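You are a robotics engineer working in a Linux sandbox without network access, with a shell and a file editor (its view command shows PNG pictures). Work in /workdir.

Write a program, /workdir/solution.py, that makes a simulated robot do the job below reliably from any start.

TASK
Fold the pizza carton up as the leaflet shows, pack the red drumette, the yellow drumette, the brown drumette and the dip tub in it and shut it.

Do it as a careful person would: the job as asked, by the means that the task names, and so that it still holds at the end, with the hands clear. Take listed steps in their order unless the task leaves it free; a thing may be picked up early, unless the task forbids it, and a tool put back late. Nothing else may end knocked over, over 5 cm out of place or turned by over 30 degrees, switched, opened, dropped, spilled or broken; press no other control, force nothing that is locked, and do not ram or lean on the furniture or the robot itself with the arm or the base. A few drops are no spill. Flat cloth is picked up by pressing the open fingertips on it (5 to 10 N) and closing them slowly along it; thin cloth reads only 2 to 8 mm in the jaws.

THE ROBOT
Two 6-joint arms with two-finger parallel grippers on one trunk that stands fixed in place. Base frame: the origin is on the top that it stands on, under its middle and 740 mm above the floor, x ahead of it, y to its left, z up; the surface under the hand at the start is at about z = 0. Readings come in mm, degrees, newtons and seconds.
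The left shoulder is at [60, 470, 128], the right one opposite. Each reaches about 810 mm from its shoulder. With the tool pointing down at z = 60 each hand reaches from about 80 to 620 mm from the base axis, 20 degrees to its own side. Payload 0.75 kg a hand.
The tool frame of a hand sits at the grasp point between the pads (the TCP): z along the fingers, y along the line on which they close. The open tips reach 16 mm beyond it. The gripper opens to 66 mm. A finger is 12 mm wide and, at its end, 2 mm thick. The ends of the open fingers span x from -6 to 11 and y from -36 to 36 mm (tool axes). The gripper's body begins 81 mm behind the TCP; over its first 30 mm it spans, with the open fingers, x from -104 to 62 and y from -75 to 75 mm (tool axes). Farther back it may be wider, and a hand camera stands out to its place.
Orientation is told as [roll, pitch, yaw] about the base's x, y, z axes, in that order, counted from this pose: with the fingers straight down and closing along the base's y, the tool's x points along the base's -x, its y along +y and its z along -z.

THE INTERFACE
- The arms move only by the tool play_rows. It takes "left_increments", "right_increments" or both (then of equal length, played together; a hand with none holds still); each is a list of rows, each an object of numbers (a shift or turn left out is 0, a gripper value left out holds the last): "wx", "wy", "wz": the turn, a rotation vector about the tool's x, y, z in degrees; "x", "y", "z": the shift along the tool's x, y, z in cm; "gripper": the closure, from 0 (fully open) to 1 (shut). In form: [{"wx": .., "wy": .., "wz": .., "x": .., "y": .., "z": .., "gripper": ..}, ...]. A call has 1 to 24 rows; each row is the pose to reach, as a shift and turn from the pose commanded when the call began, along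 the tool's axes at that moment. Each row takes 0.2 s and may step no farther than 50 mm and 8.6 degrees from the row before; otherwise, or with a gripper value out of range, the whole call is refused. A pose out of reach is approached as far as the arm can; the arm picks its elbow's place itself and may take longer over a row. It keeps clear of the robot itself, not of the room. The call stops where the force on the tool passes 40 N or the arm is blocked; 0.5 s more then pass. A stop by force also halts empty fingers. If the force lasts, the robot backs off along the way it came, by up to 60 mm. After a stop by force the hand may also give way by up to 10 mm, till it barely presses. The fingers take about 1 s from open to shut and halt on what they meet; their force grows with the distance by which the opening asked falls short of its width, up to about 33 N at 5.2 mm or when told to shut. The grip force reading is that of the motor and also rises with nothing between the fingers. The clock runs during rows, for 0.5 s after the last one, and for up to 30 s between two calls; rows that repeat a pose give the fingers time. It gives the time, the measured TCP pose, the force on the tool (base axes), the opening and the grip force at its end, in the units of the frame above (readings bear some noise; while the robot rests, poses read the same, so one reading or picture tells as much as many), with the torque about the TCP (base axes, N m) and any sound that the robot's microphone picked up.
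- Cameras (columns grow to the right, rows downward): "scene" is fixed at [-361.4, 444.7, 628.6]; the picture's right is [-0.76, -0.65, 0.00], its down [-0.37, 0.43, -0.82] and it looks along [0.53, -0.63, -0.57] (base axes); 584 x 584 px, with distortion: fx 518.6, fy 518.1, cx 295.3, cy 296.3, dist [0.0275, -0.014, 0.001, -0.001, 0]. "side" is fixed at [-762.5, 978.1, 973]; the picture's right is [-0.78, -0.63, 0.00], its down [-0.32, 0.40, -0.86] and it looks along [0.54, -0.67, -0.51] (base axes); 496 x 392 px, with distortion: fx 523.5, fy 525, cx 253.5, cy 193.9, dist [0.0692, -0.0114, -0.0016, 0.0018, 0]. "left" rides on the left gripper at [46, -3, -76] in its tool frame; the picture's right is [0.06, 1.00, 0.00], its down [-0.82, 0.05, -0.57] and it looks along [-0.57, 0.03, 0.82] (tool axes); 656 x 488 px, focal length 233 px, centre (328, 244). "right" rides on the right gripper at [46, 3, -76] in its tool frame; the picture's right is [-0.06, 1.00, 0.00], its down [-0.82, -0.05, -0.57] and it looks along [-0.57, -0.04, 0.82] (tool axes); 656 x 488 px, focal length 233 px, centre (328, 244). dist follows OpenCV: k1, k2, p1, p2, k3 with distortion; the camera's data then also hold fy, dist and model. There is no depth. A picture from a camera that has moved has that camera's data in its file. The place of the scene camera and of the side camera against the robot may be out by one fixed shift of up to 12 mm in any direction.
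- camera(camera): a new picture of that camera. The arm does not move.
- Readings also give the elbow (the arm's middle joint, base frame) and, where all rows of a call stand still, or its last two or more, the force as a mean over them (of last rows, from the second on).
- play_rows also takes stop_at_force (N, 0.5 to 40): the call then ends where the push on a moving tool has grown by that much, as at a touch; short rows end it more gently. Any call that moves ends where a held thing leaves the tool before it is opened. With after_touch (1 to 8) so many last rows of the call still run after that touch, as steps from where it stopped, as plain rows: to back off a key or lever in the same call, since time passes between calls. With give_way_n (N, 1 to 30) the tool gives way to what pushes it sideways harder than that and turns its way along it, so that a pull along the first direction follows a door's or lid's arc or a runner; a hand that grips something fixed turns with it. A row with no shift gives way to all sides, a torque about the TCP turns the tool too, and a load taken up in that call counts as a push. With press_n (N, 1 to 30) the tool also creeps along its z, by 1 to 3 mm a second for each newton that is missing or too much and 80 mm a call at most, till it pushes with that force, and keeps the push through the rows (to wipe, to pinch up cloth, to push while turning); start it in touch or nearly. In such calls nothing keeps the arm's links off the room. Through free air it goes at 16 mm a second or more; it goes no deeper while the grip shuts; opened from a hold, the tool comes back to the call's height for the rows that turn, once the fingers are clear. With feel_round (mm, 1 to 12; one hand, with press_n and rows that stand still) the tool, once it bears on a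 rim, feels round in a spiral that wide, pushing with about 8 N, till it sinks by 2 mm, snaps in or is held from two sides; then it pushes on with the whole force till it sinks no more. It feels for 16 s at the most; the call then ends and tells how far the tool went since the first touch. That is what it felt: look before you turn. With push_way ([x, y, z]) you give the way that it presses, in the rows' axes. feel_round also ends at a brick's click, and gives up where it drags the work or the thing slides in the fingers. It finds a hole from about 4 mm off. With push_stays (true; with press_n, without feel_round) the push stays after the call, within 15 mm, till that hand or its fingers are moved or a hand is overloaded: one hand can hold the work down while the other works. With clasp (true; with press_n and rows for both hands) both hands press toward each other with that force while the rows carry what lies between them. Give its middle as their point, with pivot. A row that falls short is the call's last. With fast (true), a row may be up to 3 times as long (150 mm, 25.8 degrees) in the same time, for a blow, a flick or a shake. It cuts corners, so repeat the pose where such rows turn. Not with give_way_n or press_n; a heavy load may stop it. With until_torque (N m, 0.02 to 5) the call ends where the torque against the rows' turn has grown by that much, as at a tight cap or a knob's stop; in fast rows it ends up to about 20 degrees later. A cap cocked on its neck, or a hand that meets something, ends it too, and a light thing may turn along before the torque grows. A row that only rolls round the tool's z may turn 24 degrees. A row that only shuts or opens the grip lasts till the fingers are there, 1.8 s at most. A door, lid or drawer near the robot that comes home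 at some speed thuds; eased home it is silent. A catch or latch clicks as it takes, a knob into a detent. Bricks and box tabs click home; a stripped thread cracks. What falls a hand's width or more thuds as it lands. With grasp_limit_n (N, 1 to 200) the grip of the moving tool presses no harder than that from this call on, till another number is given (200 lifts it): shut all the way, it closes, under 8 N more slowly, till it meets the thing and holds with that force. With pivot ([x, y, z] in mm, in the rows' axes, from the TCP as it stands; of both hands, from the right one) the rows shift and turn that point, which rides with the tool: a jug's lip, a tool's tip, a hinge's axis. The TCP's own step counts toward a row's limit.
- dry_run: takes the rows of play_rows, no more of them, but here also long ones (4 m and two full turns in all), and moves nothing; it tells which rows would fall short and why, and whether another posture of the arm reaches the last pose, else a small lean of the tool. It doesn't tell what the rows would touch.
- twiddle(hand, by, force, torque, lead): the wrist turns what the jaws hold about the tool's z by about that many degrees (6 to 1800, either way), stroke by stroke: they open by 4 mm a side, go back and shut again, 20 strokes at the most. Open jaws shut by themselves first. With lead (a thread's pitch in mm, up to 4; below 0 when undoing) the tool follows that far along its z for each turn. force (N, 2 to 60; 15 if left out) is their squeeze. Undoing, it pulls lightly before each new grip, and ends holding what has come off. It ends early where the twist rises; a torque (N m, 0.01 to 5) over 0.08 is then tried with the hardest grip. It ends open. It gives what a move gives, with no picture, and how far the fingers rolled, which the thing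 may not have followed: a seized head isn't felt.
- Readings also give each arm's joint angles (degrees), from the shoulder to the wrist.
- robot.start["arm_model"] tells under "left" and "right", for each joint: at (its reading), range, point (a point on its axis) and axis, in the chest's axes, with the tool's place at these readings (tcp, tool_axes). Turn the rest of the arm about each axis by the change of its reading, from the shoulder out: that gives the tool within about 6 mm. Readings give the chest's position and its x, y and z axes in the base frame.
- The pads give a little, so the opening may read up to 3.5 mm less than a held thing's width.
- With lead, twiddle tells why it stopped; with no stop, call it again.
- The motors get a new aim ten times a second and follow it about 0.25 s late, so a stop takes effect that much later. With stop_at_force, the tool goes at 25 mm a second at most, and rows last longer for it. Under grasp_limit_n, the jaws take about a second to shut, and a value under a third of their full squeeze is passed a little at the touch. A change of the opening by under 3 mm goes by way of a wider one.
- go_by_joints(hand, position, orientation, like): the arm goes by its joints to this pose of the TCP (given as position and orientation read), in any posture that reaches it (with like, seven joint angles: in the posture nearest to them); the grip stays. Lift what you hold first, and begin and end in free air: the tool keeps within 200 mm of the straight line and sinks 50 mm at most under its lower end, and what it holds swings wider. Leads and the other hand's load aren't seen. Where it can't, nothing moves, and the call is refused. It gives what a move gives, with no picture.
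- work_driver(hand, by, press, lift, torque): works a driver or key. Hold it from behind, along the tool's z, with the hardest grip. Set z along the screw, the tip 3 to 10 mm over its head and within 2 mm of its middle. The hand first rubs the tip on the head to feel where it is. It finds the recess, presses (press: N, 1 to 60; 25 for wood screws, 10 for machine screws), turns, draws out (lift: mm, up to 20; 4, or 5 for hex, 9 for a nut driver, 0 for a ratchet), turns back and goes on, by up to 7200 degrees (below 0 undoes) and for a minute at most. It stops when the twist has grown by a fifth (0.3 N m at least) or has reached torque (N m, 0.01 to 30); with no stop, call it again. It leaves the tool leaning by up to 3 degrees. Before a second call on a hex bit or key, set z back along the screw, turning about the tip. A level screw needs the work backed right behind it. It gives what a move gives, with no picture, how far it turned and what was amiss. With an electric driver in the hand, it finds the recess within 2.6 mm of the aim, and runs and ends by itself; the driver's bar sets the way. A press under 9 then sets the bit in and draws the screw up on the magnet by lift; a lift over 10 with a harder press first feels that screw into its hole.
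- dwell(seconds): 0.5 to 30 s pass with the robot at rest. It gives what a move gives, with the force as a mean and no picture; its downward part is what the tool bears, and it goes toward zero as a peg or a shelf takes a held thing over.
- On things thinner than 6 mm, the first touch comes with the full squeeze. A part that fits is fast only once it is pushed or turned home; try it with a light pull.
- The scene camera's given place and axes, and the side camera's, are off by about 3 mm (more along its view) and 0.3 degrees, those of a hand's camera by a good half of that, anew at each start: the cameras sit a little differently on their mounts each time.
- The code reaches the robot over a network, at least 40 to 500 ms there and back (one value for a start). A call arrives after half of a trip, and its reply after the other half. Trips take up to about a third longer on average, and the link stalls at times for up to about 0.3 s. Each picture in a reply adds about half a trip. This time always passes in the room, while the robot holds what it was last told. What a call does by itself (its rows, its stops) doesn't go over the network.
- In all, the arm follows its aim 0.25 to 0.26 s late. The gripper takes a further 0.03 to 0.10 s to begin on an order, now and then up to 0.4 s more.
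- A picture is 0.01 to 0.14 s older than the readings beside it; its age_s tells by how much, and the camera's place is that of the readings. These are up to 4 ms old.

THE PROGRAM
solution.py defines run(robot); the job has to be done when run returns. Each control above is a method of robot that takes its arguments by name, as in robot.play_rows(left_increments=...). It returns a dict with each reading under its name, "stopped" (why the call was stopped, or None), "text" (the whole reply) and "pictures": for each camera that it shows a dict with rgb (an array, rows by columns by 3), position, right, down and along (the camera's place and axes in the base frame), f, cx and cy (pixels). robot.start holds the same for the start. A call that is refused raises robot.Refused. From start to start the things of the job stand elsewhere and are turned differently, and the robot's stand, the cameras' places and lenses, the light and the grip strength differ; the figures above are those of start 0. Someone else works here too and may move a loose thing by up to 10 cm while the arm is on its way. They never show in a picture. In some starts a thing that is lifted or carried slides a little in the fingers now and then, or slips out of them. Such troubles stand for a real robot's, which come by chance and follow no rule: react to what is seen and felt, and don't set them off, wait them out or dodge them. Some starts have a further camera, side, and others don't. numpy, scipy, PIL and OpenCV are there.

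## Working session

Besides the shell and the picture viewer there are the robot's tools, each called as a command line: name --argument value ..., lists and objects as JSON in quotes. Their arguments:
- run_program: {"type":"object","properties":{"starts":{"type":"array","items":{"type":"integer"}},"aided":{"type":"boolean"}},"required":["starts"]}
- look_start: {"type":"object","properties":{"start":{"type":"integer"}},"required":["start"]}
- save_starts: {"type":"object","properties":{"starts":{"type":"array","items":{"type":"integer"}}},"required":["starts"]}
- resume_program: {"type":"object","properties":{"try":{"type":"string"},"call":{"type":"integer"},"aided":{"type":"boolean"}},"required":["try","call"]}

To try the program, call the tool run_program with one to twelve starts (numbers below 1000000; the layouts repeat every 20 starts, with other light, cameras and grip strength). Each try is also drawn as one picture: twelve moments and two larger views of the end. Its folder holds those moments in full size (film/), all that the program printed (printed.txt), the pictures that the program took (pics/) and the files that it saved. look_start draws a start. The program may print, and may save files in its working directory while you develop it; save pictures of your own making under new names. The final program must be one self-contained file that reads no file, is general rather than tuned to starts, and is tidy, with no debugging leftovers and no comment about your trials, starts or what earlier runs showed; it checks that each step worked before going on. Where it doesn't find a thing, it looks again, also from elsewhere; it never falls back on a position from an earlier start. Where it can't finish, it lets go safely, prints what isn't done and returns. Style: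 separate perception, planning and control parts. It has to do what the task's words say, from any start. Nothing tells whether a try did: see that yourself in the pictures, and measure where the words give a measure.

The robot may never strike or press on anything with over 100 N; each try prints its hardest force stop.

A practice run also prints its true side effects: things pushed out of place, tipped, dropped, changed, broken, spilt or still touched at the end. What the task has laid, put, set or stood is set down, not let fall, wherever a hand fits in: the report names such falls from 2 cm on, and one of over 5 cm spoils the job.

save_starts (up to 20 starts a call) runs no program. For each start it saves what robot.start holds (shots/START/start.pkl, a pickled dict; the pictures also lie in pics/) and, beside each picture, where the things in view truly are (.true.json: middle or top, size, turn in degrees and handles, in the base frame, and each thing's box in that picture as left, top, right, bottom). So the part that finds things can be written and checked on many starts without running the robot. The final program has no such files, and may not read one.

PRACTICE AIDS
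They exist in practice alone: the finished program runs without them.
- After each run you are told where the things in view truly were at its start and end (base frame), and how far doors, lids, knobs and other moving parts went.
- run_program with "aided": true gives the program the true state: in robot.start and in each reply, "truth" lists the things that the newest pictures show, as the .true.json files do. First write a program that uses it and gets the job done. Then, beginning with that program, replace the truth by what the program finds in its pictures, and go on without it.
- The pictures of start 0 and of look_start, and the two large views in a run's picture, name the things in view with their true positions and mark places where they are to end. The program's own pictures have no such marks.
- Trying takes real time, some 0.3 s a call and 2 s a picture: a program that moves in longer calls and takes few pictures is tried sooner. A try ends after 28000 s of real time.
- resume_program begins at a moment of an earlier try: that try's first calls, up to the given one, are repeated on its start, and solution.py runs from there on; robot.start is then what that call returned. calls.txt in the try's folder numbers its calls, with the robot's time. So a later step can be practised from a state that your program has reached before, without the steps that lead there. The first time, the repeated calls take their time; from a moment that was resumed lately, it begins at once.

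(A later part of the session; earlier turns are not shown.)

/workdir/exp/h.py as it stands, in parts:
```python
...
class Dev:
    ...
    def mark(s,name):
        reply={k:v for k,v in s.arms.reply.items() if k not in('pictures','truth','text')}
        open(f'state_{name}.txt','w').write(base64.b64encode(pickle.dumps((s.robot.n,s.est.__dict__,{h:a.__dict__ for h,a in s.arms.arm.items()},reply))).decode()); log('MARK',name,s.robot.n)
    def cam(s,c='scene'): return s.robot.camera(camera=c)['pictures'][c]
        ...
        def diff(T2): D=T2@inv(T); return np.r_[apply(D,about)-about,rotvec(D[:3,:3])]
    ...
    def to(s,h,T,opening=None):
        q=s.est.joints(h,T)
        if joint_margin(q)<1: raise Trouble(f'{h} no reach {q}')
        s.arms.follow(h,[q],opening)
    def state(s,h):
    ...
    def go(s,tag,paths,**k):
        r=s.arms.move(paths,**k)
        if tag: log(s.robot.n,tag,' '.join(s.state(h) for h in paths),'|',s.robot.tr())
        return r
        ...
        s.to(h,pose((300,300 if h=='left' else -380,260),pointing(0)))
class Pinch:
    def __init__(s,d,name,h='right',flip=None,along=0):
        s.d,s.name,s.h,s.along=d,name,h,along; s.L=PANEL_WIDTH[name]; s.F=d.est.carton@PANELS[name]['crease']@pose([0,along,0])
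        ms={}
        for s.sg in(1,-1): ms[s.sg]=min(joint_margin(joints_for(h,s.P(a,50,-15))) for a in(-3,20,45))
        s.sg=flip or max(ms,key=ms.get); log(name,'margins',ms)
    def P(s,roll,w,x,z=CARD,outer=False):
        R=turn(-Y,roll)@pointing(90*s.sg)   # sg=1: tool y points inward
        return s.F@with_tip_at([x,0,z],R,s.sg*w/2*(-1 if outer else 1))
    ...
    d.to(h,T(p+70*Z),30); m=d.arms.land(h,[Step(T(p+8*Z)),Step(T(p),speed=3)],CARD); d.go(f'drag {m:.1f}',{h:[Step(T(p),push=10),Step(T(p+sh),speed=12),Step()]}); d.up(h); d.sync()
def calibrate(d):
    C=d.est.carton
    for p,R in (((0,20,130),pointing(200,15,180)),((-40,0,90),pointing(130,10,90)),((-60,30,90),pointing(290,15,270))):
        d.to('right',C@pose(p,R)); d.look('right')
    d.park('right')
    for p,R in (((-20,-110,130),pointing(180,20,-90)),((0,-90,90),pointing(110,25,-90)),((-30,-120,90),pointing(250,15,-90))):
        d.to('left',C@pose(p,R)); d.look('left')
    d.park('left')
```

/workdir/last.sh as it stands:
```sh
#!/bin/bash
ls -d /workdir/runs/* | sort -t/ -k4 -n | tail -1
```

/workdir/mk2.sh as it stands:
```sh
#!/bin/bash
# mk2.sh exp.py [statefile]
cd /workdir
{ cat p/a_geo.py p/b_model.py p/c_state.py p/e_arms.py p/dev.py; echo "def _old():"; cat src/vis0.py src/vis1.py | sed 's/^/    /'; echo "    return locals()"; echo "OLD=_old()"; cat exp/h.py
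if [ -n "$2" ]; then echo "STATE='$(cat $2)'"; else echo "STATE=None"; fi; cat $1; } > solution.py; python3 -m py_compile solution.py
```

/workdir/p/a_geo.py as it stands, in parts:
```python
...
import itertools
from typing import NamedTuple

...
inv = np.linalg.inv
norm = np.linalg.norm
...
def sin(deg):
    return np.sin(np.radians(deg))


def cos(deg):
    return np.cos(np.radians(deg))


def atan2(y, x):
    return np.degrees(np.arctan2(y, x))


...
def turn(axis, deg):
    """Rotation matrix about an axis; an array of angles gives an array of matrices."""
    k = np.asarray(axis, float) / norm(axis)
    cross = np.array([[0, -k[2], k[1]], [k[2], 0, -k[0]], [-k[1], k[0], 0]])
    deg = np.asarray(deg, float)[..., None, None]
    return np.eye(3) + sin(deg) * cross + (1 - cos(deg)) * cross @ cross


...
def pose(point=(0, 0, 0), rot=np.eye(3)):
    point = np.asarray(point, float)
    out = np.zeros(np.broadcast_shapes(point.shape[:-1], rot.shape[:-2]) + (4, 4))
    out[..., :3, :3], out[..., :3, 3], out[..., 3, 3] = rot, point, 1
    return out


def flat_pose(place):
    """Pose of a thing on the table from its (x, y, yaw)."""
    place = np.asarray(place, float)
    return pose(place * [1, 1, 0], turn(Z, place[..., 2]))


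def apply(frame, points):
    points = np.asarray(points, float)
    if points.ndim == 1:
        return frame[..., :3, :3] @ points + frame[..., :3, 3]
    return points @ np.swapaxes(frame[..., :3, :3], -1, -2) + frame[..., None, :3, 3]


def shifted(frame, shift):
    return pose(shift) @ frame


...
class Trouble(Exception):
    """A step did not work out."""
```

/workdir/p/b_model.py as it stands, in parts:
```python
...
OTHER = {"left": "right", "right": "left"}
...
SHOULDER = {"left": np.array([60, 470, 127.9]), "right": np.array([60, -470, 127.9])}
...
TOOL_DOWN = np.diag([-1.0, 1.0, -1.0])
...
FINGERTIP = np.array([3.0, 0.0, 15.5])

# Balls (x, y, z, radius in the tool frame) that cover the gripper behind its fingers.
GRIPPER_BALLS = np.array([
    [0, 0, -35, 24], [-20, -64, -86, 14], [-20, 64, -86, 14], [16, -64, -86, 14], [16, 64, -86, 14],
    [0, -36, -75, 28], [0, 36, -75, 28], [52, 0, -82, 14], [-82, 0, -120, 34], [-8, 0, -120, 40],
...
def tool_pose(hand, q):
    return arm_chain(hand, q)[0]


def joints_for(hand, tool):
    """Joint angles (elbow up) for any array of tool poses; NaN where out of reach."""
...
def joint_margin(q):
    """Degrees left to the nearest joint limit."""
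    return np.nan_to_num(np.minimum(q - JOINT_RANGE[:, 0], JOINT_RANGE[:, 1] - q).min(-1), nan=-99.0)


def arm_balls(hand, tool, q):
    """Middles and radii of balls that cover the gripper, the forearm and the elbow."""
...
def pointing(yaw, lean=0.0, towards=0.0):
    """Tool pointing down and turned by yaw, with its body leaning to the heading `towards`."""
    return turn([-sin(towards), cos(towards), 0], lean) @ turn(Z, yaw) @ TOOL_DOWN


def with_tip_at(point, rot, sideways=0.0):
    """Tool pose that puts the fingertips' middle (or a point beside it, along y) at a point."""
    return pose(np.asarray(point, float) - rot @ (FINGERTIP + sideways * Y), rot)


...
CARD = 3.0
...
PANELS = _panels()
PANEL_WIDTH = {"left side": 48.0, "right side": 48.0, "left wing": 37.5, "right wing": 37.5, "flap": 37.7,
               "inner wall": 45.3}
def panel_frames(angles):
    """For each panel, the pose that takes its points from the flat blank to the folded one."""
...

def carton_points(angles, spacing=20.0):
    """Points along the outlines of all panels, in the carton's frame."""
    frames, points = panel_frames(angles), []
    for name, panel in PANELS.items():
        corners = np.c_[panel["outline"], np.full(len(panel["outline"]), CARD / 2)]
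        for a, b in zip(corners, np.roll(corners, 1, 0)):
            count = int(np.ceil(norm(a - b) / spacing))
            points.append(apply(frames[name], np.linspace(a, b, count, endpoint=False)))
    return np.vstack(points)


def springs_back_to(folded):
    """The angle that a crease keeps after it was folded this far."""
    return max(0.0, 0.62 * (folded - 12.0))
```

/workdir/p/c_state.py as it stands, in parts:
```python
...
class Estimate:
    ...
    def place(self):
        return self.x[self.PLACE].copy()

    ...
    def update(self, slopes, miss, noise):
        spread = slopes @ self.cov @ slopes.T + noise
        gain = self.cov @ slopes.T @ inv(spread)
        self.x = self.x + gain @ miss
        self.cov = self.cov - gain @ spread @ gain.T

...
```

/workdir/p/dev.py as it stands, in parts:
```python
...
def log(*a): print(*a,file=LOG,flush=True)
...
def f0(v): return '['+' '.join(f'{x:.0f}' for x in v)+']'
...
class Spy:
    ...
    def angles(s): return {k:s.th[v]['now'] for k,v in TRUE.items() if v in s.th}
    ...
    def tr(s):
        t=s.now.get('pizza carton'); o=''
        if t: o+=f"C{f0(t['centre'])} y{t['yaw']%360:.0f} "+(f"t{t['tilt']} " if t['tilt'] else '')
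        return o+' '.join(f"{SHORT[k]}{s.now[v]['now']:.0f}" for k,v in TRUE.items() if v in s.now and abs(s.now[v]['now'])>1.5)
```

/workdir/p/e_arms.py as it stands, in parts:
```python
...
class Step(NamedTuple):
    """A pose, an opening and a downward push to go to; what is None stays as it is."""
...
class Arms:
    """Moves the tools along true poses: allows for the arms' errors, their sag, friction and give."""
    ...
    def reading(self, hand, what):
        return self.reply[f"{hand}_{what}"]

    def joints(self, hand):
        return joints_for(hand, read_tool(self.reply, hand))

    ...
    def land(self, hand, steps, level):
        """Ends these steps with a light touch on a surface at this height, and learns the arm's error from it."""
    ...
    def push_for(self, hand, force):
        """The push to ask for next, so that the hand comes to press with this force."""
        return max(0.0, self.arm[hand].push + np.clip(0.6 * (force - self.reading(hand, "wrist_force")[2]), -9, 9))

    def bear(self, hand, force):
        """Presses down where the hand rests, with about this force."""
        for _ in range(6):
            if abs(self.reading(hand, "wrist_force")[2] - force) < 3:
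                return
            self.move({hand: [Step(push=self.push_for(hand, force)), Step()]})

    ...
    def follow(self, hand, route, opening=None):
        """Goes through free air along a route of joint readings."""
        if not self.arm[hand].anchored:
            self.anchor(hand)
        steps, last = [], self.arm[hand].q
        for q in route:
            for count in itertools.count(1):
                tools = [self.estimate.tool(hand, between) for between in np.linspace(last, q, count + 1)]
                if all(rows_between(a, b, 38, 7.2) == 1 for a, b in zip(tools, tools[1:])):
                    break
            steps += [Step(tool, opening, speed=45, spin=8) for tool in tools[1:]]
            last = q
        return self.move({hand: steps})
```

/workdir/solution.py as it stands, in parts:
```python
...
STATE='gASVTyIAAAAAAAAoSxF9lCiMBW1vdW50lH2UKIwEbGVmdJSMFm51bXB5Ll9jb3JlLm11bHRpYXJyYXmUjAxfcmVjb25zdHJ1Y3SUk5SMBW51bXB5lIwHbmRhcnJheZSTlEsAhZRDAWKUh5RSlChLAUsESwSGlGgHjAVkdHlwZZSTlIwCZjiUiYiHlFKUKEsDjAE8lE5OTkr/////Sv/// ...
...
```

```bash
cd /workdir && cat $(./last.sh)/log.txt
```

```text
18 sync C[135 -239 2] y179 
21 drag 1.9 R[38 -21 3] e[-2 3 0] F[-4 9 14] o29.3 g0 | C[101 -204 2] y181 
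23 sync C[100 -203 2] y181 
right side margins {1: np.float64(11.752418274739483), -1: np.float64(38.202940484081594)}
miss 1.3 z0 0.1 hover [0.4] lean -2.9
right side th0 F23 w53.9 F23 |15 w53.2 F25 |29 w52.0 F30
35 sync C[122 -205 2] y181 RS7
right side th7 F25 w53.7 F25 |19 w45.0 F4 |31 w44.3 F22 |43 w44.3 F24 |55 w44.2 F23
46 sync C[135 -205 2] y180 RS24
right side th24 F18 w47.8 F20 |37 w39.7 F8 |50 w39.1 F17 |61 w38.8 F17 |74 w38.9 F16
56 sync C[146 -205 2] y180 RS35
61 clamp R[92 -0 3] e[-1 -0 -0] F[0 -6 6] o1.9 g27 | C[145 -205 2] y181 RS85
62 fold R[88 0 7] e[-1 0 4] F[7 8 20] o2.7 g29 | C[148 -205 3] y180 t1 RS133
65 sync C[150 -205 2] y179 RS70
left side margins {1: np.float64(33.14902655703583), -1: np.float64(-2.86482828647911)}
miss -0.3 z0 -0.2 hover [0.5] lean -2.9
left side th1 F24 w53.4 F22 |15 w53.1 F26 |29 w52.1 F28
77 sync C[128 -209 2] y180 LS8 RS69
left side th8 F24 w52.8 F19 |22 w52.0 F14 |33 w46.7 F14 |44 w44.8 F27 |56 w44.4 F30
88 sync C[116 -211 2] y179 LS25 RS69
left side th25 F21 w43.1 F11 |42 w37.6 F10 |54 w37.1 F13 |66 w37.0 F21 |78 w36.9 F20
98 sync C[104 -213 2] y178 LS41 RS69
102 clamp R[-92 1 3] e[1 1 -0] F[-2 -4 5] o2.0 g27 | C[105 -213 2] y178 LS85 RS69
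103 fold R[-89 0 8] e[0 0 5] F[-2 8 29] o3.5 g29 | C[103 -214 3] y178 t1 LS132 RS69
106 sync C[99 -214 2] y180 LS70 RS69
MARK sides 106
```

```bash
cd /workdir
cat exp/e16.py; cut -c1-260 runs/035_start17/log.txt | head -40
```

```text
import pickle
def aim(b,h,pos,target,up=(0,0,1)):
    z=np.subtract(target,pos); z=z/np.linalg.norm(z); best=None
    for roll in range(0,360,30):
        x=np.cross(z,up if abs(z[2])<.99 else (1,0,0)); x/=np.linalg.norm(x); R=np.c_[x,np.cross(z,x),z]@_rz(roll)
        T=pose(pos,R)@inv(b.est.mount[h]); m=margin(h,T)
        if best is None or m>best[0]: best=(m,T)
    return best[1]
def run(robot):
    b=Bot(robot); init(b); b.est.P[24:,24:]=np.diag([.2,.2,.1]); C=b.est.carton(); D={}
    for p,R in (((0,20,130),down(200,15,0)),((-40,0,90),down(130,10,-90))):
        b.jump('right',C@pose(p,R)); b.look('right')
    b.jump('right',pose((250,-330,200),down(20)))
    b.jump('left',pose((200,-90,130),down(-70,20,-90))); b.look('left')
    b.jump('left',pose((210,-60,100),down(-20,20,-90))); b.look('left')
    def shot(h):
        pic=b.cam(h); D[b.n]=(h,b.est.camera(h,b.q(h)),b.tool('left'),b.tool('right'),pic,b.q('left'),b.q('right'))
    b.jump('left',aim(b,'left',(250,130,150),(250,-200,110)))
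    for yaw,w in ((90,66),(90,0),(0,0)):
        b.jump('right',pose((250,-150,40),down(yaw))); b.go('',quiet=True,right=[(None,w)]); shot('left')
    b.jump('right',pose((330,-300,120),down(20)))
    b.jump('left',aim(b,'left',(260,60,150),(0,0,60))); shot('left')
    b.jump('left',aim(b,'left',(170,-50,280),(60,-470,0))); shot('left')
    b.jump('left',pose((300,200,200),down(0)))
    b.jump('right',aim(b,'right',(20,-230,260),(0,-380,0))); shot('right')
    out=[]
    for z in (20,80,150):
      for yaw in (0,90,180,270):
        for dist in range(200,40,-10):
            T=pose((0,-dist,z),down(yaw+ (0)))
            if margin('right',T)<1: dist=None; break
            Dl=inv(b.cmd['right'])@T; row=dict(zip(('wx','wy','wz','x','y','z'),map(float,np.r_[rotvec(Dl[:3,:3]),Dl[:3,3]/10])))
            if dist==200:
                b.jump('right',pose((0,-220,160),down(yaw))); Dl=inv(b.cmd['right'])@T; row=dict(zip(('wx','wy','wz','x','y','z'),map(float,np.r_[rotvec(Dl[:3,:3]),Dl[:3,3]/10])))
            r=robot.dry_run(right_increments=[row])
            if 'body' in r['text']: break
        log('keepout',z,yaw,dist,r['text'][:200] if yaw==0 else '')
    pickle.dump(D,open('geo.pkl','wb'))
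1 jump  R[-1.2 19.4 130.5] e[-1.2 -0.6 0.5] r[-0.0 0.2 -0.2] F[-2.5 -2.6 0.0] o66.1 g0.1 C[142, -191, 2] y-159  
2 look right q0.48 n62 m6.4 d[5.0 -2.7 -3.7 0.7 2.2 2.8] carton[142.0 -191.1 -159.1] C[142, -191, 2] y-159 
3 jump  R[-40.6 0.0 90.2] e[-0.6 0.2 0.2] r[-0.1 -0.1 -0.2] F[-3.2 -2.7 1.2] o66.1 g0.0 C[142, -191, 2] y-159  
4 look right q0.54 n52 m4.0 d[1.2 1.8 1.1 -0.2 -0.1 0.2] carton[142.0 -191.1 -159.2] C[142, -191, 2] y-159 
5 jump  R[-51.6 167.8 199.9] e[-0.0 -0.4 -0.1] r[0.0 -0.2 0.1] F[0.5 -0.5 -2.2] o66.1 g0.2 C[142, -191, 2] y-159  
6 jump  L[-90.2 -74.7 129.7] e[-0.1 -0.7 -0.3] r[-0.2 0.1 0.1] F[0.5 0.5 1.8] o66.0 g0.1 C[142, -191, 2] y-159  
7 look left q0.52 n69 m1.7 d[2.7 -0.9 1.6 0.5 -1.0 2.8] carton[142.0 -191.2 -159.3] C[142, -191, 2] y-159 
8 jump  L[-109.5 -98.3 99.3] e[0.5 0.3 -0.7] r[-0.1 -0.0 -0.3] F[-0.4 7.1 0.0] o66.0 g0.0 C[142, -191, 2] y-159  
9 look left q0.58 n44 m1.4 d[0.3 0.7 -0.1 -0.0 0.1 0.2] carton[142.0 -191.2 -159.3] C[142, -191, 2] y-159 
10 jump  L[-185.3 -179.4 133.7] e[-0.4 0.4 -0.4] r[0.1 -0.1 0.1] F[-0.9 4.8 -1.0] o66.0 g0.1 C[142, -191, 2] y-159  
11 jump  R[-114.8 0.2 40.2] e[0.8 0.5 0.2] r[0.1 -0.2 -0.3] F[2.9 2.3 0.6] o66.1 g0.0 C[142, -191, 2] y-159  
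14 jump  R[-115.7 -1.0 39.6] e[-0.2 -0.7 -0.4] r[0.0 -0.1 0.3] F[-3.1 -2.5 -1.0] o66.1 g0.1 C[142, -191, 2] y-159  
17 jump  R[-115.6 -0.1 39.9] e[-0.1 0.2 -0.1] r[0.2 -0.0 0.2] F[-0.6 -0.3 -0.8] o0.0 g23.1 C[142, -191, 2] y-159  
20 jump  R[-137.6 167.4 119.6] e[-0.4 -0.9 -0.4] r[-0.1 0.3 -0.1] F[-4.1 -1.7 0.9] o0.0 g22.8 C[142, -191, 2] y-159  
21 jump  L[-114.9 -199.5 122.2] e[-0.1 -0.2 -0.6] r[0.1 0.3 -0.2] F[1.4 -3.0 0.4] o66.0 g0.0 C[142, -191, 2] y-159  
23 jump  L[-37.0 -57.4 233.5] e[-0.2 0.3 0.6] r[0.1 0.1 -0.1] F[0.6 0.1 -1.9] o66.0 g0.0 C[142, -191, 2] y-159  
25 jump  L[-287.0 -309.9 199.5] e[-0.8 0.0 -0.5] r[-0.0 0.0 -0.3] F[-1.3 5.0 1.4] o66.0 g0.0 C[142, -191, 2] y-159  
26 jump  R[143.7 31.4 180.6] e[-0.3 0.1 0.4] r[-0.1 0.3 -0.1] F[0.5 -4.1 -0.5] o0.0 g22.7 C[142, -191, 2] y-159  
28 jump  R[143.2 -23.7 160.2] e[0.2 -0.4 0.2] r[0.1 -0.1 0.1] F[0.1 2.1 -1.6] o0.0 g23.3 C[142, -191, 2] y-159  
keepout 20 0 90 right hand would fall short: row 1 (row 1: the arm would meet the robot's body; short by 12.0 mm and 0.0 degrees; no clear posture reaches the last pose from here; it does with the tool turned by [11.
29 jump  R[142.7 -24.5 159.9] e[-0.4 -1.1 -0.1] r[-0.1 0.1 -0.1] F[-0.9 -3.9 0.2] o0.0 g22.2 C[142, -191, 2] y-159  
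keepout 20 90 130 
30 jump  R[142.7 -23.6 159.6] e[-0.3 -0.3 -0.4] r[0.2 0.1 -0.4] F[-0.3 -1.0 0.0] o0.0 g22.6 C[142, -191, 2] y-159  
keepout 20 180 90 
31 jump  R[143.0 -23.3 159.8] e[-0.1 0.1 -0.2] r[0.1 -0.0 -0.2] F[-0.7 -2.2 -0.2] o0.0 g22.6 C[142, -191, 2] y-159  
keepout 20 270 80 
32 jump  R[142.7 -23.3 159.9] e[-0.4 0.1 -0.1] r[-0.0 0.0 0.0] F[-0.7 -0.8 0.5] o0.0 g22.8 C[142, -191, 2] y-159  
keepout 80 0 90 right hand would fall short: row 1 (row 1: the arm would meet the robot's body; short by 4.0 mm and 0.0 degrees; no clear posture reaches the last pose from here; it does with the tool turned by [0.0,
33 jump  R[142.9 -23.3 160.1] e[-0.2 0.1 0.1] r[-0.0 0.1 -0.1] F[-0.8 1.2 -1.2] o0.0 g23.5 C[142, -191, 2] y-159  
keepout 80 90 120 
34 jump  R[142.6 -23.1 160.5] e[-0.5 0.2 0.5] r[-0.1 0.1 -0.4] F[-0.9 0.4 0.5] o0.0 g22.6 C[142, -191, 2] y-159  
keepout 80 180 90 
35 jump  R[143.0 -23.1 160.5] e[-0.0 0.2 0.5] r[-0.0 0.2 -0.3] F[0.9 1.2 -0.2] o0.0 g23.7 C[142, -191, 2] y-159  
keepout 80 270 60 
36 jump  R[142.9 -23.2 160.4] e[-0.2 0.1 0.4] r[-0.1 -0.0 0.3] F[-0.6 0.1 1.0] o0.0 g22.7 C[142, -191, 2] y-159  
keepout 150 0 50 every row is in reach
37 jump  R[143.1 -23.2 160.1] e[0.0 0.1 0.1] r[-0.1 0.1 0.2] F[-0.4 -0.5 -0.5] o0.0 g22.7 C[142, -191, 2] y-159  
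keepout 150 90 50 
38 jump  R[143.4 -23.6 160.5] e[0.3 -0.2 0.5] r[-0.1 -0.0 0.0] F[0.6 1.2 -0.9] o0.0 g22.7 C[142, -191, 2] y-159  
keepout 150 180 50 
```

```bash
cd /workdir && python3 - <<'E'
s=open('p/b_model.py').read()
s=s.replace('''# Balls (x, y, z, radius in the tool frame) that cover the gripper behind its fingers.
GRIPPER_BALLS = np.array([
    [0, 0, -35, 24], [-20''','''# Balls (x, y, z, radius in the tool frame) that cover the gripper, the open fingers first.
FINGER_BALLS = 4
GRIPPER_BALLS = np.array([
    [3, -34, 8, 8], [3, 34, 8, 8], [0, -40, -32, 22], [0, 40, -32, 22],
    [-20''')
s=s.replace('''    return turn([-sin(towards), cos(towards), 0], lean) @ turn(Z, yaw) @ TOOL_DOWN
''','''    return turn(Z, towards) @ turn(Y, lean) @ turn(Z, yaw - towards) @ TOOL_DOWN
''')
s=s.replace('''def carton_points(angles, spacing=20.0):
    """Points along the outlines of all panels, in the carton's frame."""
    frames, points = panel_frames(angles), []
    for name, panel in PANELS.items():
        corners = np.c_[panel["outline"], np.full(len(panel["outline"]), CARD / 2)]
        for a, b in zip(corners, np.roll(corners, 1, 0)):
            count = int(np.ceil(norm(a - b) / spacing))
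            points.append(apply(frames[name], np.linspace(a, b, count, endpoint=False)))
    return np.vstack(points)
''','''def carton_points(*shapes):
    """Points spread over the carton, in its frame, as it is folded in any of these shapes."""
    points = []
    for frames in map(panel_frames, shapes):
        for name, panel in PANELS.items():
            corners = np.c_[panel["outline"], np.full(len(panel["outline"]), CARD / 2)]
            rim = np.vstack([np.linspace(a, b, int(np.ceil(norm(a - b) / 24)), endpoint=False)
                             for a, b in zip(corners, np.roll(corners, 1, 0))])
            shares = (1.0, 0.7, 0.35) if name == "lid" else (1.0,)
            points += [apply(frames[name], rim * share + corners.mean(0) * (1 - share)) for share in shares]
    points = np.vstack(points)
    return points[np.unique(np.round(points / 9), axis=0, return_index=True)[1]]
''')
open('p/b_model.py','w').write(s)
E
cat > p/d_plan.py <<'E'

# ======================================================================================
# Planning: room for the carton and the arms
# ======================================================================================
# A solid is a function that gives the distance of points from it.


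def upright(outside, top):
    def gap(points):
        out, above = outside(points[..., :2]), points[..., 2] - top
        return np.hypot(np.maximum(out, 0), np.maximum(above, 0)) + np.minimum(np.maximum(out, above), 0)
    return gap


def post(middle, radius, top):
    return upright(lambda xy: np.hypot(xy[..., 0] - middle[0], xy[..., 1] - middle[1]) - radius, top)


def block(place, size):
    back = inv(flat_pose(place))

    def outside(xy):
        over = np.abs(xy @ back[:2, :2].T + back[:2, 3]) - np.array(size[:2]) / 2
        return np.hypot(*np.moveaxis(np.maximum(over, 0), -1, 0)) + np.minimum(over.max(-1), 0)
    return upright(outside, size[2])


def easel(place, size):
    """A block whose face slopes back, along its y, from its foot to its top."""
    box, frame = block(place, size), flat_pose(place)
    normal = frame[:3, :3] @ [0, -size[2], size[1]] / np.hypot(size[1], size[2])
    foot = apply(frame, [0, -size[1] / 2, 0])
    return lambda points: np.maximum(box(points), (points - foot) @ normal)


TRUNK = [post((0, 0), 52, 45), post((0, 0), 36, 100), post((0, 0), 20, 900)]
ARM_FEET = [solid for at in SHOULDER.values()
            for solid in (post(at, 108, 75), post(at, 62, 170), block((-50, at[1], 0), (190, 204, 75)))]
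TABLE_EDGE = -45.0
AT_EASE = {"joint": 12.0, "gap": 16.0}


class Option(NamedTuple):
    """A way for one hand to do a step: its telling tool poses as a function of the carton's poses."""
    hand: str
    tools: Callable
    how: object = None
    cost: float = 0.0


def fixed_to_carton(hand, tools, how=None, cost=0.0):
    return Option(hand, lambda cartons: cartons[..., None, :, :] @ np.array(tools), how, cost)


def leaning_home(hand, tips, yaw, lean, how=None, cost=0.0):
    """Fingertips at points of the carton, the tool turned and leaning with respect to the way to its shoulder."""
    def tools(cartons):
        points = apply(cartons, tips)
        way = SHOULDER[hand] - points.mean(-2)
        heading = atan2(way[..., 1], way[..., 0])
        rot = pointing(heading + 180 + yaw, lean, heading)[..., None, :, :]
        return pose(points - rot @ FINGERTIP, rot)
    return Option(hand, tools, how, cost + lean)


class Need(NamedTuple):
    """What a step needs: room for the carton's points, one of the options and, if any, one of the helpers."""
    points: np.ndarray
    options: list
    helpers: list = None


class Plan(NamedTuple):
    way: np.ndarray  # the carton's places, from where it is to where the step is done
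    option: Option
    helper: Option
    ease: float


def ball_gap(a, b):
    """Least gap between two sets of balls."""
    (middles_a, radii_a), (middles_b, radii_b) = a, b
    apart = norm(middles_a[..., :, None, :] - middles_b[..., None, :, :], axis=-1)
    return (apart - radii_a[:, None] - radii_b).min((-1, -2))


class Room:
    """The things on the table that the carton and the arms have to keep clear of."""

    def __init__(self):
        self.things = {}

    def gap(self, points, but=()):
        solids = TRUNK + ARM_FEET + [solid for name, solid in self.things.items() if name not in but]
        return np.min([solid(points) for solid in solids], 0)

    def carton_gap(self, cartons, points):
        """Flat card slides under the robot's feet, but not under loose things."""
        gaps = [np.full(cartons.shape[:-2], 99.0)]
        gaps += [solid(apply(cartons, points)).min(-1) for solid in self.things.values()]
        raised = points[points[:, 2] > 2 * CARD]
        if len(raised):
            gaps += [solid(apply(cartons, raised)).min(-1) for solid in TRUNK[:2] + TRUNK[2:] + ARM_FEET[3:]]
        return np.min(gaps, 0)

    def ease(self, hand, tools, but=()):
        """1 where an arm takes a row of poses with room to spare; under 0 where it can't."""
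        q = joints_for(hand, tools)
        ease = np.minimum(joint_margin(q).min(-1) / AT_EASE["joint"], 1.0)
        ease[np.abs(np.diff(q, axis=-2)).max((-1, -2), initial=0) > 120] = -1
        some = ease > 0
        middles, radii = arm_balls(hand, tools[some], q[some])
        gaps = (self.gap(middles, but) - radii).min((-1, -2), initial=99)
        over_table = middles[..., :2, 0].min((-1, -2), initial=99) - TABLE_EDGE
        ease[some] = np.minimum(ease[some], np.minimum(gaps, over_table) / AT_EASE["gap"])
        return ease

    def best(self, need, places, costs, least):
        """(cost, place's number, option, helper, ease) of the cheapest way to meet a need at one of these places."""
        cartons = flat_pose(places)
        room = np.minimum(self.carton_gap(cartons, need.points) / AT_EASE["gap"], 1.0)
        usable = np.nonzero(room >= least)[0]
        cartons, room = cartons[usable], room[usable]

        def rate(options):
            ease = np.minimum([self.ease(option.hand, option.tools(cartons)) for option in options], room)
            price = np.array([[option.cost] for option in options]) + 250 * (1 - ease)
            return ease, np.where(ease >= least, price, np.inf)

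        if not len(usable):
            return None
        ease, price = rate(need.options)
        price = price + costs[usable]
        if not need.helpers:
            i, n = np.unravel_index(price.argmin(), price.shape)
            return (price[i, n], usable[n], need.options[i], None, ease[i, n]) if price[i, n] < np.inf else None
        helper_ease, helper_price = rate(need.helpers)
        found = None
        for n in np.argsort(price.min(0) + helper_price.min(0))[:60]:
            pairs = price[:, n, None] + helper_price[None, :, n]
            if pairs.min() >= (found[0] if found else np.inf):
                break
            working = {i: _balls(need.options[i], cartons[n]) for i in np.nonzero(price[:, n] < np.inf)[0]}
            helping = {j: _balls(need.helpers[j], cartons[n]) for j in np.nonzero(helper_price[:, n] < np.inf)[0]}
            for i, j in zip(*np.unravel_index(np.argsort(pairs, axis=None), pairs.shape)):
                if pairs[i, j] >= (found[0] if found else np.inf):
                    break
                if need.options[i].hand != need.helpers[j].hand:
                    apart = min(ball_gap(working[i], helping[j]) / (2 * AT_EASE["gap"]), 1.0)
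                    total = pairs[i, j] + 250 * (1 - apart)
                    if apart >= least and total < (found[0] if found else np.inf):
                        found = (total, usable[n], need.options[i], need.helpers[j], min(ease[i, n], helper_ease[j, n], apart))
        return found

    def _ways(self, place, points, turnable):
        """A lattice of places round the carton, with the cost of getting to each and the place before it."""
        axes = [place[0] + 15 * np.arange(-22, 23), place[1] + 15 * np.arange(-30, 31),
                place[2] + 10 * (np.arange(-14, 15) if turnable else np.zeros(1))]
        axes = [axis[((axis >= low) & (axis <= high)) | (np.abs(axis - at) <= max(low - at, at - high) + 0.1)]
                for axis, at, (low, high) in zip(axes, place, ((20, 340), (-330, 150), (-999, 999)))]
        places = np.stack(np.meshgrid(*axes, indexing="ij"), -1)
        number = np.arange(places[..., 0].size).reshape(places.shape[:3])
        places = places.reshape(-1, 3)
        here = norm(places - place, axis=1).argmin()
        gap = np.concatenate([self.carton_gap(flat_pose(part), points) for part in np.array_split(places, 20)])
        toll = np.where(gap >= min(6.0, gap[here] - 0.5), 15 * (1 + np.clip(20 - gap, 0, 30) / 5), np.inf)
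        a = np.concatenate([np.delete(number, -1, axis).ravel() for axis in range(3)])
        b = np.concatenate([np.delete(number, 0, axis).ravel() for axis in range(3)])
        free = np.isfinite(toll[a] + toll[b])
        graph = sparse.coo_matrix((np.maximum(toll[a], toll[b])[free], (a[free], b[free])), (len(places),) * 2)
        return (places, *csgraph.dijkstra(graph, directed=False, indices=here, return_predecessors=True))

    def plan(self, need, place, points, turnable):
        """Where and how a step is best done; None if nowhere."""
        found = self.best(need, place[None], np.zeros(1), 0.55)
        if found:
            return Plan(place[None], *found[2:])
        places, costs, before = self._ways(place, points, turnable)
        order = np.argsort(costs)[:np.isfinite(costs).sum()]
        for least in (0.75, 0.3):
            for batch in np.array_split(order, max(1, len(order) // 400)):
                if found and found[0] < 0.3 * costs[batch[0]] + 40:
                    break
                better = self.best(need, places[batch], 0.3 * costs[batch], least)
                if better and (not found or better[0] < found[0]):
                    found = (better[0], batch[better[1]], *better[2:])
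            if found:
                way = [found[1]]
                while before[way[0]] >= 0:
                    way.insert(0, before[way[0]])
                return Plan(places[way], *found[2:])
        return None

    def leg(self, way, points, holds):
        """The longest straight move along a way that one of the holds can make: (places, hold)."""
        least = min(8.0, self.carton_gap(flat_pose(way), points).min() - 0.5)
        for end in way[:0:-1]:
            places = np.linspace(way[0], end, int(norm((end - way[0]) * [1, 1, 3]) / 12) + 2)
            cartons = flat_pose(places)
            if self.carton_gap(cartons, points).min() >= least:
                eases = [self.ease(hold.hand, hold.tools(cartons).reshape(1, -1, 4, 4))[0] for hold in holds]
                prices = [hold.cost + 250 * (1 - ease) if ease > 0.4 else np.inf for hold, ease in zip(holds, eases)]
                if min(prices) < np.inf:
                    return places, holds[int(np.argmin(prices))]
        raise Trouble("no hand can move the carton")

    def route(self, hand, start, goal, balls, but=()):
        """Joint angles that lead an arm from start to goal, clear of everything and of these balls."""
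        def gaps(qs):
            middles, radii = arm_balls(hand, np.array([tool_pose(hand, q) for q in qs]), qs)
            free = np.minimum(self.gap(middles, but), middles[..., 2]) - radii
            return np.minimum(free.min(-1), ball_gap((middles, radii), balls))

        def gap(route):
            corners = [start, *route]
            return gaps(np.vstack([np.linspace(a, b, int(np.abs(b - a)[:3].max() / 2 + np.abs(b - a)[3:].max() / 6) + 2)
                                   for a, b in zip(corners, corners[1:])])).min()

        def raised(q, height):
            for back in (0, 40, 90):
                tool = tool_pose(hand, q)
                home = (SHOULDER[hand] - tool[:3, 3]) * [1, 1, 0]
                higher = joints_for(hand, shifted(tool, height * Z + back * home / norm(home)))
                if joint_margin(higher) > 4:
                    return higher
            return q + [0, -height / 8, 0, 0, 0, 0]

        wanted = min(25.0, gaps(np.array([start, goal])).min() - 2)
        routes = [[goal]] + [[raised(start, height), raised(goal, height), goal] for height in (50, 110, 190)]
        for height in (60, 150):
            a, b = raised(start, height), raised(goal, height)
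            for tucked in ([-10, 75, 60], [-35, 85, 90]):
                a2, b2 = (np.r_[q[0], tucked[:2], 0, tucked[2], q[5]] for q in (a, b))
                routes += [[a, (a2 + b2) / 2, b, goal], [a, a2, b2, b, goal]]
        found = []
        for route in routes:
            found.append(gap(route))
            if found[-1] >= wanted:
                return route
        if max(found) > min(5.0, wanted - 4):
            return routes[int(np.argmax(found))]
        raise Trouble(f"no free way for the {hand} hand")


def _balls(option, carton):
    tools = option.tools(carton)
    middles, radii = arm_balls(option.hand, tools, joints_for(option.hand, tools))
    return middles.reshape(-1, 3), np.tile(radii, len(tools))

E
sed -i 's/^from typing import NamedTuple/from typing import Callable, NamedTuple/' p/a_geo.py; sed -i 's/TRUNK\[:2\] + TRUNK\[2:\] + ARM_FEET\[3:\]/TRUNK + ARM_FEET/' p/d_plan.py
```

```text
(no output)
```

```bash
cd /workdir && cat > p/f_move.py <<'E'

# ======================================================================================
# Skills: getting about, and moving the carton
# ======================================================================================

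PARKING = {"left": pose((210, 330, 270), pointing(-40)), "right": pose((230, -620, 330), pointing(-40))}
SIDES = ("right side", "left side")


def crease_frame(name, angles, along=0.0):
    """On a panel's crease, at the underside of its parent: x across the crease, z to the inside."""
    return panel_frames(angles)[PANELS[name]["parent"]] @ PANELS[name]["crease"] @ pose(along * Y)


def astride(frame, flip, angle, depth, sway=0.0):
    """Fingers on both sides of a panel at this angle, their tips so far from its crease."""
    panel = frame @ pose(CARD / 2 * Z, turn(-Y, angle - 90))
    return panel @ with_tip_at(depth * Z, turn(X, sway) @ pointing(90 * flip))


class Worker:
    """The two arms and the eyes in their room."""

    def __init__(self, arms, eyes, room):
        self.arms, self.eyes, self.room, self.estimate = arms, eyes, room, arms.estimate
        self.angles = self.estimate.angles
        self.parked = dict.fromkeys(HANDS, False)

    def move(self, hand, steps, **options):
        return self.arms.move({hand: steps}, **options)

    def reach(self, hand, tool, opening=None, but=()):
        """Takes a hand through free air to a pose."""
        other = OTHER[hand]
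        middles, radii = arm_balls(other, self.arms.goal(other), self.arms.arm[other].q)
        card = apply(self.estimate.carton, carton_points(self.angles))
        balls = np.vstack([middles, card]), np.r_[radii + 10, np.full(len(card), 4.0)]
        goal = joints_for(hand, tool)
        if joint_margin(goal) < 1:
            raise Trouble(f"the {hand} hand can't reach")
        route = self.room.route(hand, joints_for(hand, self.arms.goal(hand)), goal, balls, but)
        self.parked[hand] = False
        if self.arms.follow(hand, [tool_pose(hand, q) for q in route], opening):
            raise Trouble(f"the {hand} hand was stopped on its way")

    def park(self, hand):
        if not self.parked[hand]:
            self.reach(hand, PARKING[hand])
            self.parked[hand] = True

    def rise(self, hand, height=70.0, opening=None):
        self.move(hand, [Step(push=0), Step(shifted(self.arms.goal(hand), height * Z), opening)], grasp_limit_n=200)

    def rests(self, spots):
        """Ways to rest the fingertips on flat card, at any of these spots."""
        return [leaning_home(hand, [(x, y, CARD + 75), (x, y, CARD)], yaw, lean, "rest")
                for hand in HANDS for x, y in spots for yaw in (-90, 0, 90)
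                for lean in ((0, 20, 35) if hand == "left" else (0, 20))]

    def flat_spots(self):
        spots = [(0, 0), (-35, -35), (35, -35), (-35, 35), (35, 35)]
        if max(self.angles[name] for name in ("front wall", "wall top", "inner wall")) < 5:
            spots += [(-55, -165), (55, -165), (0, -120)]
        if self.angles["back wall"] < 5:
            spots += [(0, 190)]
        return spots

    def clear_of_carton(self, option, shape):
        """Whether the gripper's body stays off the carton, as it lies now and is folded so."""
        middles = apply(option.tools(self.estimate.carton), GRIPPER_BALLS[FINGER_BALLS:, :3])
        card = apply(self.estimate.carton, carton_points(shape))
        return ball_gap((middles, GRIPPER_BALLS[FINGER_BALLS:, 3]), (card, np.zeros(len(card)))).min() > 3

    def holds(self):
        """A standing side is a handle; till there is one, the blank is slid with the fingertips."""
        holds = []
        for name in SIDES:
            if self.angles[name] > 55:
                for hand, flip, along, sway in itertools.product(HANDS, (1, -1), (0, -45, 45), (0, -25, 25)):
                    frame, angle = crease_frame(name, self.angles, along), min(self.angles[name] + 8, 90)
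                    tools = [astride(frame, flip, angle, depth, sway) for depth in (85, 24)]
                    holds.append(fixed_to_carton(hand, tools, "grip", abs(sway) + abs(along) / 3))
        return [hold for hold in holds or self.rests(self.flat_spots()) if self.clear_of_carton(hold, self.angles)]

    def rest_on(self, option, force):
        """Puts the fingertips down on the card and presses."""
        hand, (above, down) = option.hand, option.tools(self.estimate.carton)
        self.reach(hand, above, 12)
        self.arms.arm[hand].bearing = 0
        self.arms.land(hand, [Step(shifted(down, 9 * Z)), Step(down, speed=3)], CARD)
        self.move(hand, [Step(down, push=0.6 * force)])
        self.arms.bear(hand, force)

    def slide(self, places, hold):
        """Moves the carton over the table, through these places."""
        hand, tools = hold.hand, hold.tools(flat_pose(places))
        self.park(OTHER[hand])
        if hold.how == "rest":
            self.rest_on(hold, 12)
            self.move(hand, [Step(tool, speed=14) for tool in tools[1:, 1]] + [Step()])
            self.rise(hand)
        else:
            self.reach(hand, tools[0, 0], 34)
            self.eyes.check(hand)
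            now = hold.tools(self.estimate.carton)
            self.move(hand, [Step(now[0]), Step(now[1], speed=12), Step(opening=0), Step()], grasp_limit_n=200)
            self.move(hand, [Step(tool, speed=14, spin=4) for tool in tools[1:, 1]] + [Step()])
            self.move(hand, [Step(opening=26), Step(tools[-1, 0], speed=15)])
        self.eyes.expect(places[-1], 5, 3)
        self.eyes.check(hand)

    def prepare(self, need):
        """Brings the carton to where a step can be done, and tells how."""
        for _ in range(8):
            points, holds = carton_points(self.angles), self.holds()
            plan = self.room.plan(need, self.estimate.place, points, holds[0].how == "grip")
            if plan is None:
                raise Trouble("there is no room for the next step")
            if len(plan.way) == 1:
                if plan.helper is None:
                    self.park(OTHER[plan.option.hand])
                return plan
            self.slide(*self.room.leg(plan.way, points, holds))
        raise Trouble("the carton doesn't come to where it is needed")

E
cat > p/g_fold.py <<'E'

# ======================================================================================
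# Skills: folding
# ======================================================================================


class Pinch(NamedTuple):
    """A hand across a crease: one fingertip on the card inside it, one at the panel's edge."""
    frame: np.ndarray
    flip: int

    def inner(self, roll, opening, x, z=CARD):
        return self.frame @ with_tip_at([x, 0, z], turn(-Y, roll) @ pointing(90 * self.flip), self.flip * opening / 2)

    def outer(self, roll, opening, x, z=0.0):
        return self.inner(roll, -opening, x, z)


def pinch_need(name, angles):
    """Room to raise a panel; the blank drifts inward on the way."""
    width, drift = PANEL_WIDTH[name], 10 + max(0.0, 40 - angles[name])
    alongs = {"side": (20, -20, 50, -50), "wing": (0, -25, 25), "flap": (0, -45, 45), "wall": (0,)}[name.split()[-1]]
    options = []
    for hand, flip, along in itertools.product(HANDS, (1, -1), alongs):
        frame = crease_frame(name, angles, along)
        pinch = Pinch(frame, flip)
        tools = [pinch.outer(-5, 66, width + 8, 70), pinch.outer(-5, 66, width + 8), pinch.inner(45, 45, -15),
                 pinch.inner(45, 45, -drift), astride(frame @ pose(-drift * X), flip, 142, 14)]
        options.append(fixed_to_carton(hand, tools, (flip, along), abs(along) / 3))
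    points = carton_points(*({**angles, name: angle} for angle in (angles[name], 45, 90, 135)))
    return Need(np.vstack([points, points - drift * crease_frame(name, angles)[:3, 0]]), options)


class Folder(Worker):
    """Folds the carton's panels."""

    def _pinch(self, name, option):
        flip, along = option.how
        return Pinch(self.estimate.carton @ crease_frame(name, self.angles, along), flip)

    def _meet_flat_edge(self, hand, pinch, width):
        """Sets one fingertip on the card and the other against its edge, just off the table."""
        arms, arm, opening, roll = self.arms, self.arms.arm[hand], width + 6, -2.9

        def outer_height():
            return apply(arms.tool(hand), FINGERTIP - pinch.flip * arms.reading(hand, "opening") / 2 * Y)[2]

        arm.bearing = -pinch.flip
        arms.land(hand, [Step(pinch.outer(-5, arm.opening, width + 8, 12)), Step(pinch.outer(-5, opening, width + 8, 7), opening),
                         Step(pinch.outer(-5, opening, width + 8), speed=3)], 0.0)
        self.move(hand, [Step(pinch.outer(-5, opening, width - 5), push=6, speed=3)])
        table, arm.bearing = outer_height(), pinch.flip
        for _ in range(4):
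            self.move(hand, [Step(pinch.inner(roll, opening, -11), push=max(arm.push, 18), spin=1), Step()])
            arms.bear(hand, 26)
            hover = outer_height() - table
            if 0.12 < hover < 0.7:
                break
            roll += 0.7 if hover <= 0.12 else -np.degrees((hover - 0.35) / opening)
        return roll, -11.0

    def _meet_raised_edge(self, hand, pinch, width, angle, force):
        """Sets one fingertip into the crease, with the panel's edge next to the other finger."""
        arm, roll, x = self.arms.arm[hand], -1.5, -4.0
        opening = min(arm.opening - 3.5, width * (cos(angle) - 0.13 * sin(angle)) - x + 5)
        arm.bearing = pinch.flip
        self.arms.land(hand, [Step(pinch.inner(roll, arm.opening, x - 2, 14)), Step(pinch.inner(roll, opening, x, 9), opening),
                              Step(pinch.inner(roll, opening, x), speed=3)], CARD)
        self.move(hand, [Step(pinch.inner(roll, opening, x), push=0.55 * force)])
        self.arms.bear(hand, force)
        return roll, x

    def _roll_up(self, hand, pinch, roll, x, top, force):
        """Squeezes the panel's edge and rolls about the inner fingertip, then lets the panel go."""
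        arms = self.arms
        self.move(hand, [Step(pinch.inner(roll, arms.arm[hand].opening - 3, x), 0), Step()], grasp_limit_n=13)
        opening, rolls = arms.reading(hand, "opening"), np.linspace(roll, top, int(np.ceil(top / 12)) + 1)[1:]
        for roll in rolls:
            x -= 8 / len(rolls)
            stopped = self.move(hand, [Step(pinch.inner(roll, opening, x), push=arms.push_for(hand, force), spin=4)])
            before, opening = opening, arms.reading(hand, "opening")
            if stopped or opening < before - 10:
                break
        self.move(hand, [Step(pinch.inner(roll, opening + 4, x, 4), opening + 4, 0), Step(pinch.inner(roll, 66, x, 12), 66, speed=6),
                         Step(pinch.inner(0, 66, x + 10, 75))], grasp_limit_n=200)

    def _fold_over(self, hand, pinch, x, top):
        """Shuts the fingers on a panel that stands half up and folds it over, so that it springs back less."""
        start = self.arms.arm[hand].opening
        shut = [Step(pinch.inner(-3, opening, x * opening / start, CARD + max(0, 18 - opening) * 0.8), opening - 3,
                     self.arms.arm[hand].push * (opening > 16)) for opening in np.linspace(start, 4, int(start / 5))[1:]]
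        self.move(hand, shut + [Step(opening=0), Step()], grasp_limit_n=200)
        arc = [Step(astride(pinch.frame, pinch.flip, angle, 14)) for angle in np.linspace(90, top, 10)]
        self.move(hand, arc + [Step()])
        self.move(hand, arc[::-1] + [Step(opening=26), Step(astride(pinch.frame, pinch.flip, 88, 85))])

    def raise_panel(self, name, top=143.0):
        """Raises a flat panel in strokes, each of which leaves it a little higher, and folds it over."""
        width = PANEL_WIDTH[name]
        for _ in range(10):
            if self.angles[name] > springs_back_to(top - 8) - 14:
                return
            need = pinch_need(name, self.angles)
            option = self.prepare(need._replace(options=[o for o in need.options if self.clear_of_carton(o, self.angles)])).option
            hand = option.hand
            self.reach(hand, option.tools(self.estimate.carton)[0], min(66, width + 18))
            self.eyes.check(hand)
            pinch, angle = self._pinch(name, option), self.angles[name]
            if angle < 4:
                self._roll_up(hand, pinch, *self._meet_flat_edge(hand, pinch, width), 22, 26)
                folded, drift = 29, 20
            elif angle < 32:
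                force = 24 if angle < 15 else 18
                self._roll_up(hand, pinch, *self._meet_raised_edge(hand, pinch, width, angle, force), 45, force)
                folded, drift = angle + 51, 12
            else:
                self._fold_over(hand, pinch, self._meet_raised_edge(hand, pinch, width, angle, 14)[1], top)
                folded, drift = top - 8, 3
            self.eyes.expect(self.estimate.place - drift * pinch.frame[:3, 0], 8, 2, {name: springs_back_to(folded)})
            self.eyes.check(hand)
        raise Trouble(f"the {name} doesn't come up")

    def _pins(self, shape):
        return [pin for pin in self.rests(self.flat_spots()) if self.clear_of_carton(pin, shape)]

    def _ear_arc(self, name):
        """Fingertip points that sweep an ear in."""
        side = name.split()[0] + " side"
        hinge = crease_frame(name, self.angles)
        top = apply(panel_frames(self.angles)[side], PANELS[name]["crease"][:3, 3] * [139 / 116, 1, 0])
        forth, inward = hinge[:3, 0], -np.sign(top[0]) * X
        arc = [top * [1, 1, 0] + 34 * (cos(angle) * forth + sin(angle) * inward) + 27 * Z for angle in range(-45, 136, 15)]
        return np.array([arc[0] + 55 * Z, *arc, arc[-3], arc[-3] + 55 * Z])

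    def fold_ear(self, name):
        """One hand holds the blank down while the other sweeps the ear round."""
        for _ in range(4):
            if self.angles[name] > 62:
                return
            options = [leaning_home(hand, self._ear_arc(name)[[0, 1, 4, 7, 10, 13, 15]], yaw, lean, (yaw, lean))
                       for hand in HANDS for yaw in (-90, -45, 0, 45, 90) for lean in (0, 20)]
            plan = self.prepare(Need(carton_points(self.angles), options, self._pins(self.angles)))
            hand = plan.option.hand
            self.park(hand)
            self.rest_on(plan.helper, 14)
            self.reach(hand, plan.option.tools(self.estimate.carton)[0], 0)
            self.eyes.check(hand)
            tools = leaning_home(hand, self._ear_arc(name), *plan.option.how).tools(self.estimate.carton)
            self.move(hand, [Step(tool, speed=14) for tool in tools])
            self.rise(plan.helper.hand)
            self.eyes.expect(self.estimate.place, 3, 2, {name: 78})
            self.eyes.check(hand)
        raise Trouble(f"the {name} doesn't stay in")

E
python3 - <<'E'
s=open('/workdir/p/e_arms.py').read()
s=s.replace('''along a route of joint readings."""''','''through these poses, straight in the joints' space."""''')
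s=s.replace('''        for q in route:
''','''        for q in (self.estimate.joints(hand, tool) for tool in route):
''')
open('/workdir/p/e_arms.py','w').write(s)
s=open('/workdir/exp/h.py').read()
s=s.replace("s.arms.follow(h,[q],opening)","s.arms.follow(h,[T],opening)")
a=s.index('class Pinch:'); b=s.index('def calibrate')
s=s[:a]+'''def furnish(room,th):
    room.things={}
    for n,t in th.items():
        pl=[*t.get('centre',[0,0])[:2],t.get('yaw',0)]
        if n=='leaflet': room.things[n]=easel(pl,t['size'])
        if n=='oblong dish': room.things[n]=block(pl,(125,200,34))
        if n=='dip tub': room.things[n]=post(pl,27,34)
class TrueEyes:
    def __init__(s,d,room): s.d=d; s.room=room; s.last=None
    def check(s,hand):
        s.d.cam(); s.d.est.x[24:]=s.d.robot.place(); s.d.est.x[26]%=360; s.d.est.angles.update(s.d.robot.angles()); t=s.d.robot.tr(); furnish(s.room,s.d.robot.th)
        if t!=s.last: log(s.d.robot.n,t)
        s.last=t
    def expect(s,place,mm,deg,angles={}): pass
def worker(d,cls=None):
    room=Room(); w=(cls or Folder)(d.arms,TrueEyes(d,room),room); w.eyes.check('left')
    plan0=room.plan; said=[None]
    def plan(*a):
        p=plan0(*a)
        t='none' if p is None else f"{f0(p.way[-1]) if len(p.way)>1 else 'stay'} {p.option.hand} {p.option.how} {f0(apply(inv(flat_pose(p.way[-1]))@p.helper.tools(flat_pose(p.way[-1]))[1],FINGERTIP)) if p.helper else ''}"
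        if t!=said[0]: log('plan',t,f'{p.ease:.2f}' if p else '')
        said[0]=t; return p
    room.plan=plan
    return w
'''+s[b:]
open('/workdir/exp/h.py','w').write(s)
E
sed -i 's#p/c_state.py p/e_arms.py p/dev.py#p/c_state.py p/d_plan.py p/e_arms.py p/f_move.py p/g_fold.py p/dev.py#' mk2.sh
cat > exp/g4.py <<'E'
def run(robot):
    d=Dev(robot,STATE); w=worker(d)
    for n in('right front ear','left front ear'): w.fold_ear(n)
    d.mark('ears')
    w.raise_panel('inner wall'); d.mark('iw')
E
./mk2.sh exp/g4.py runs/041_start3/state_sides.txt
```

```text
(no output)
```

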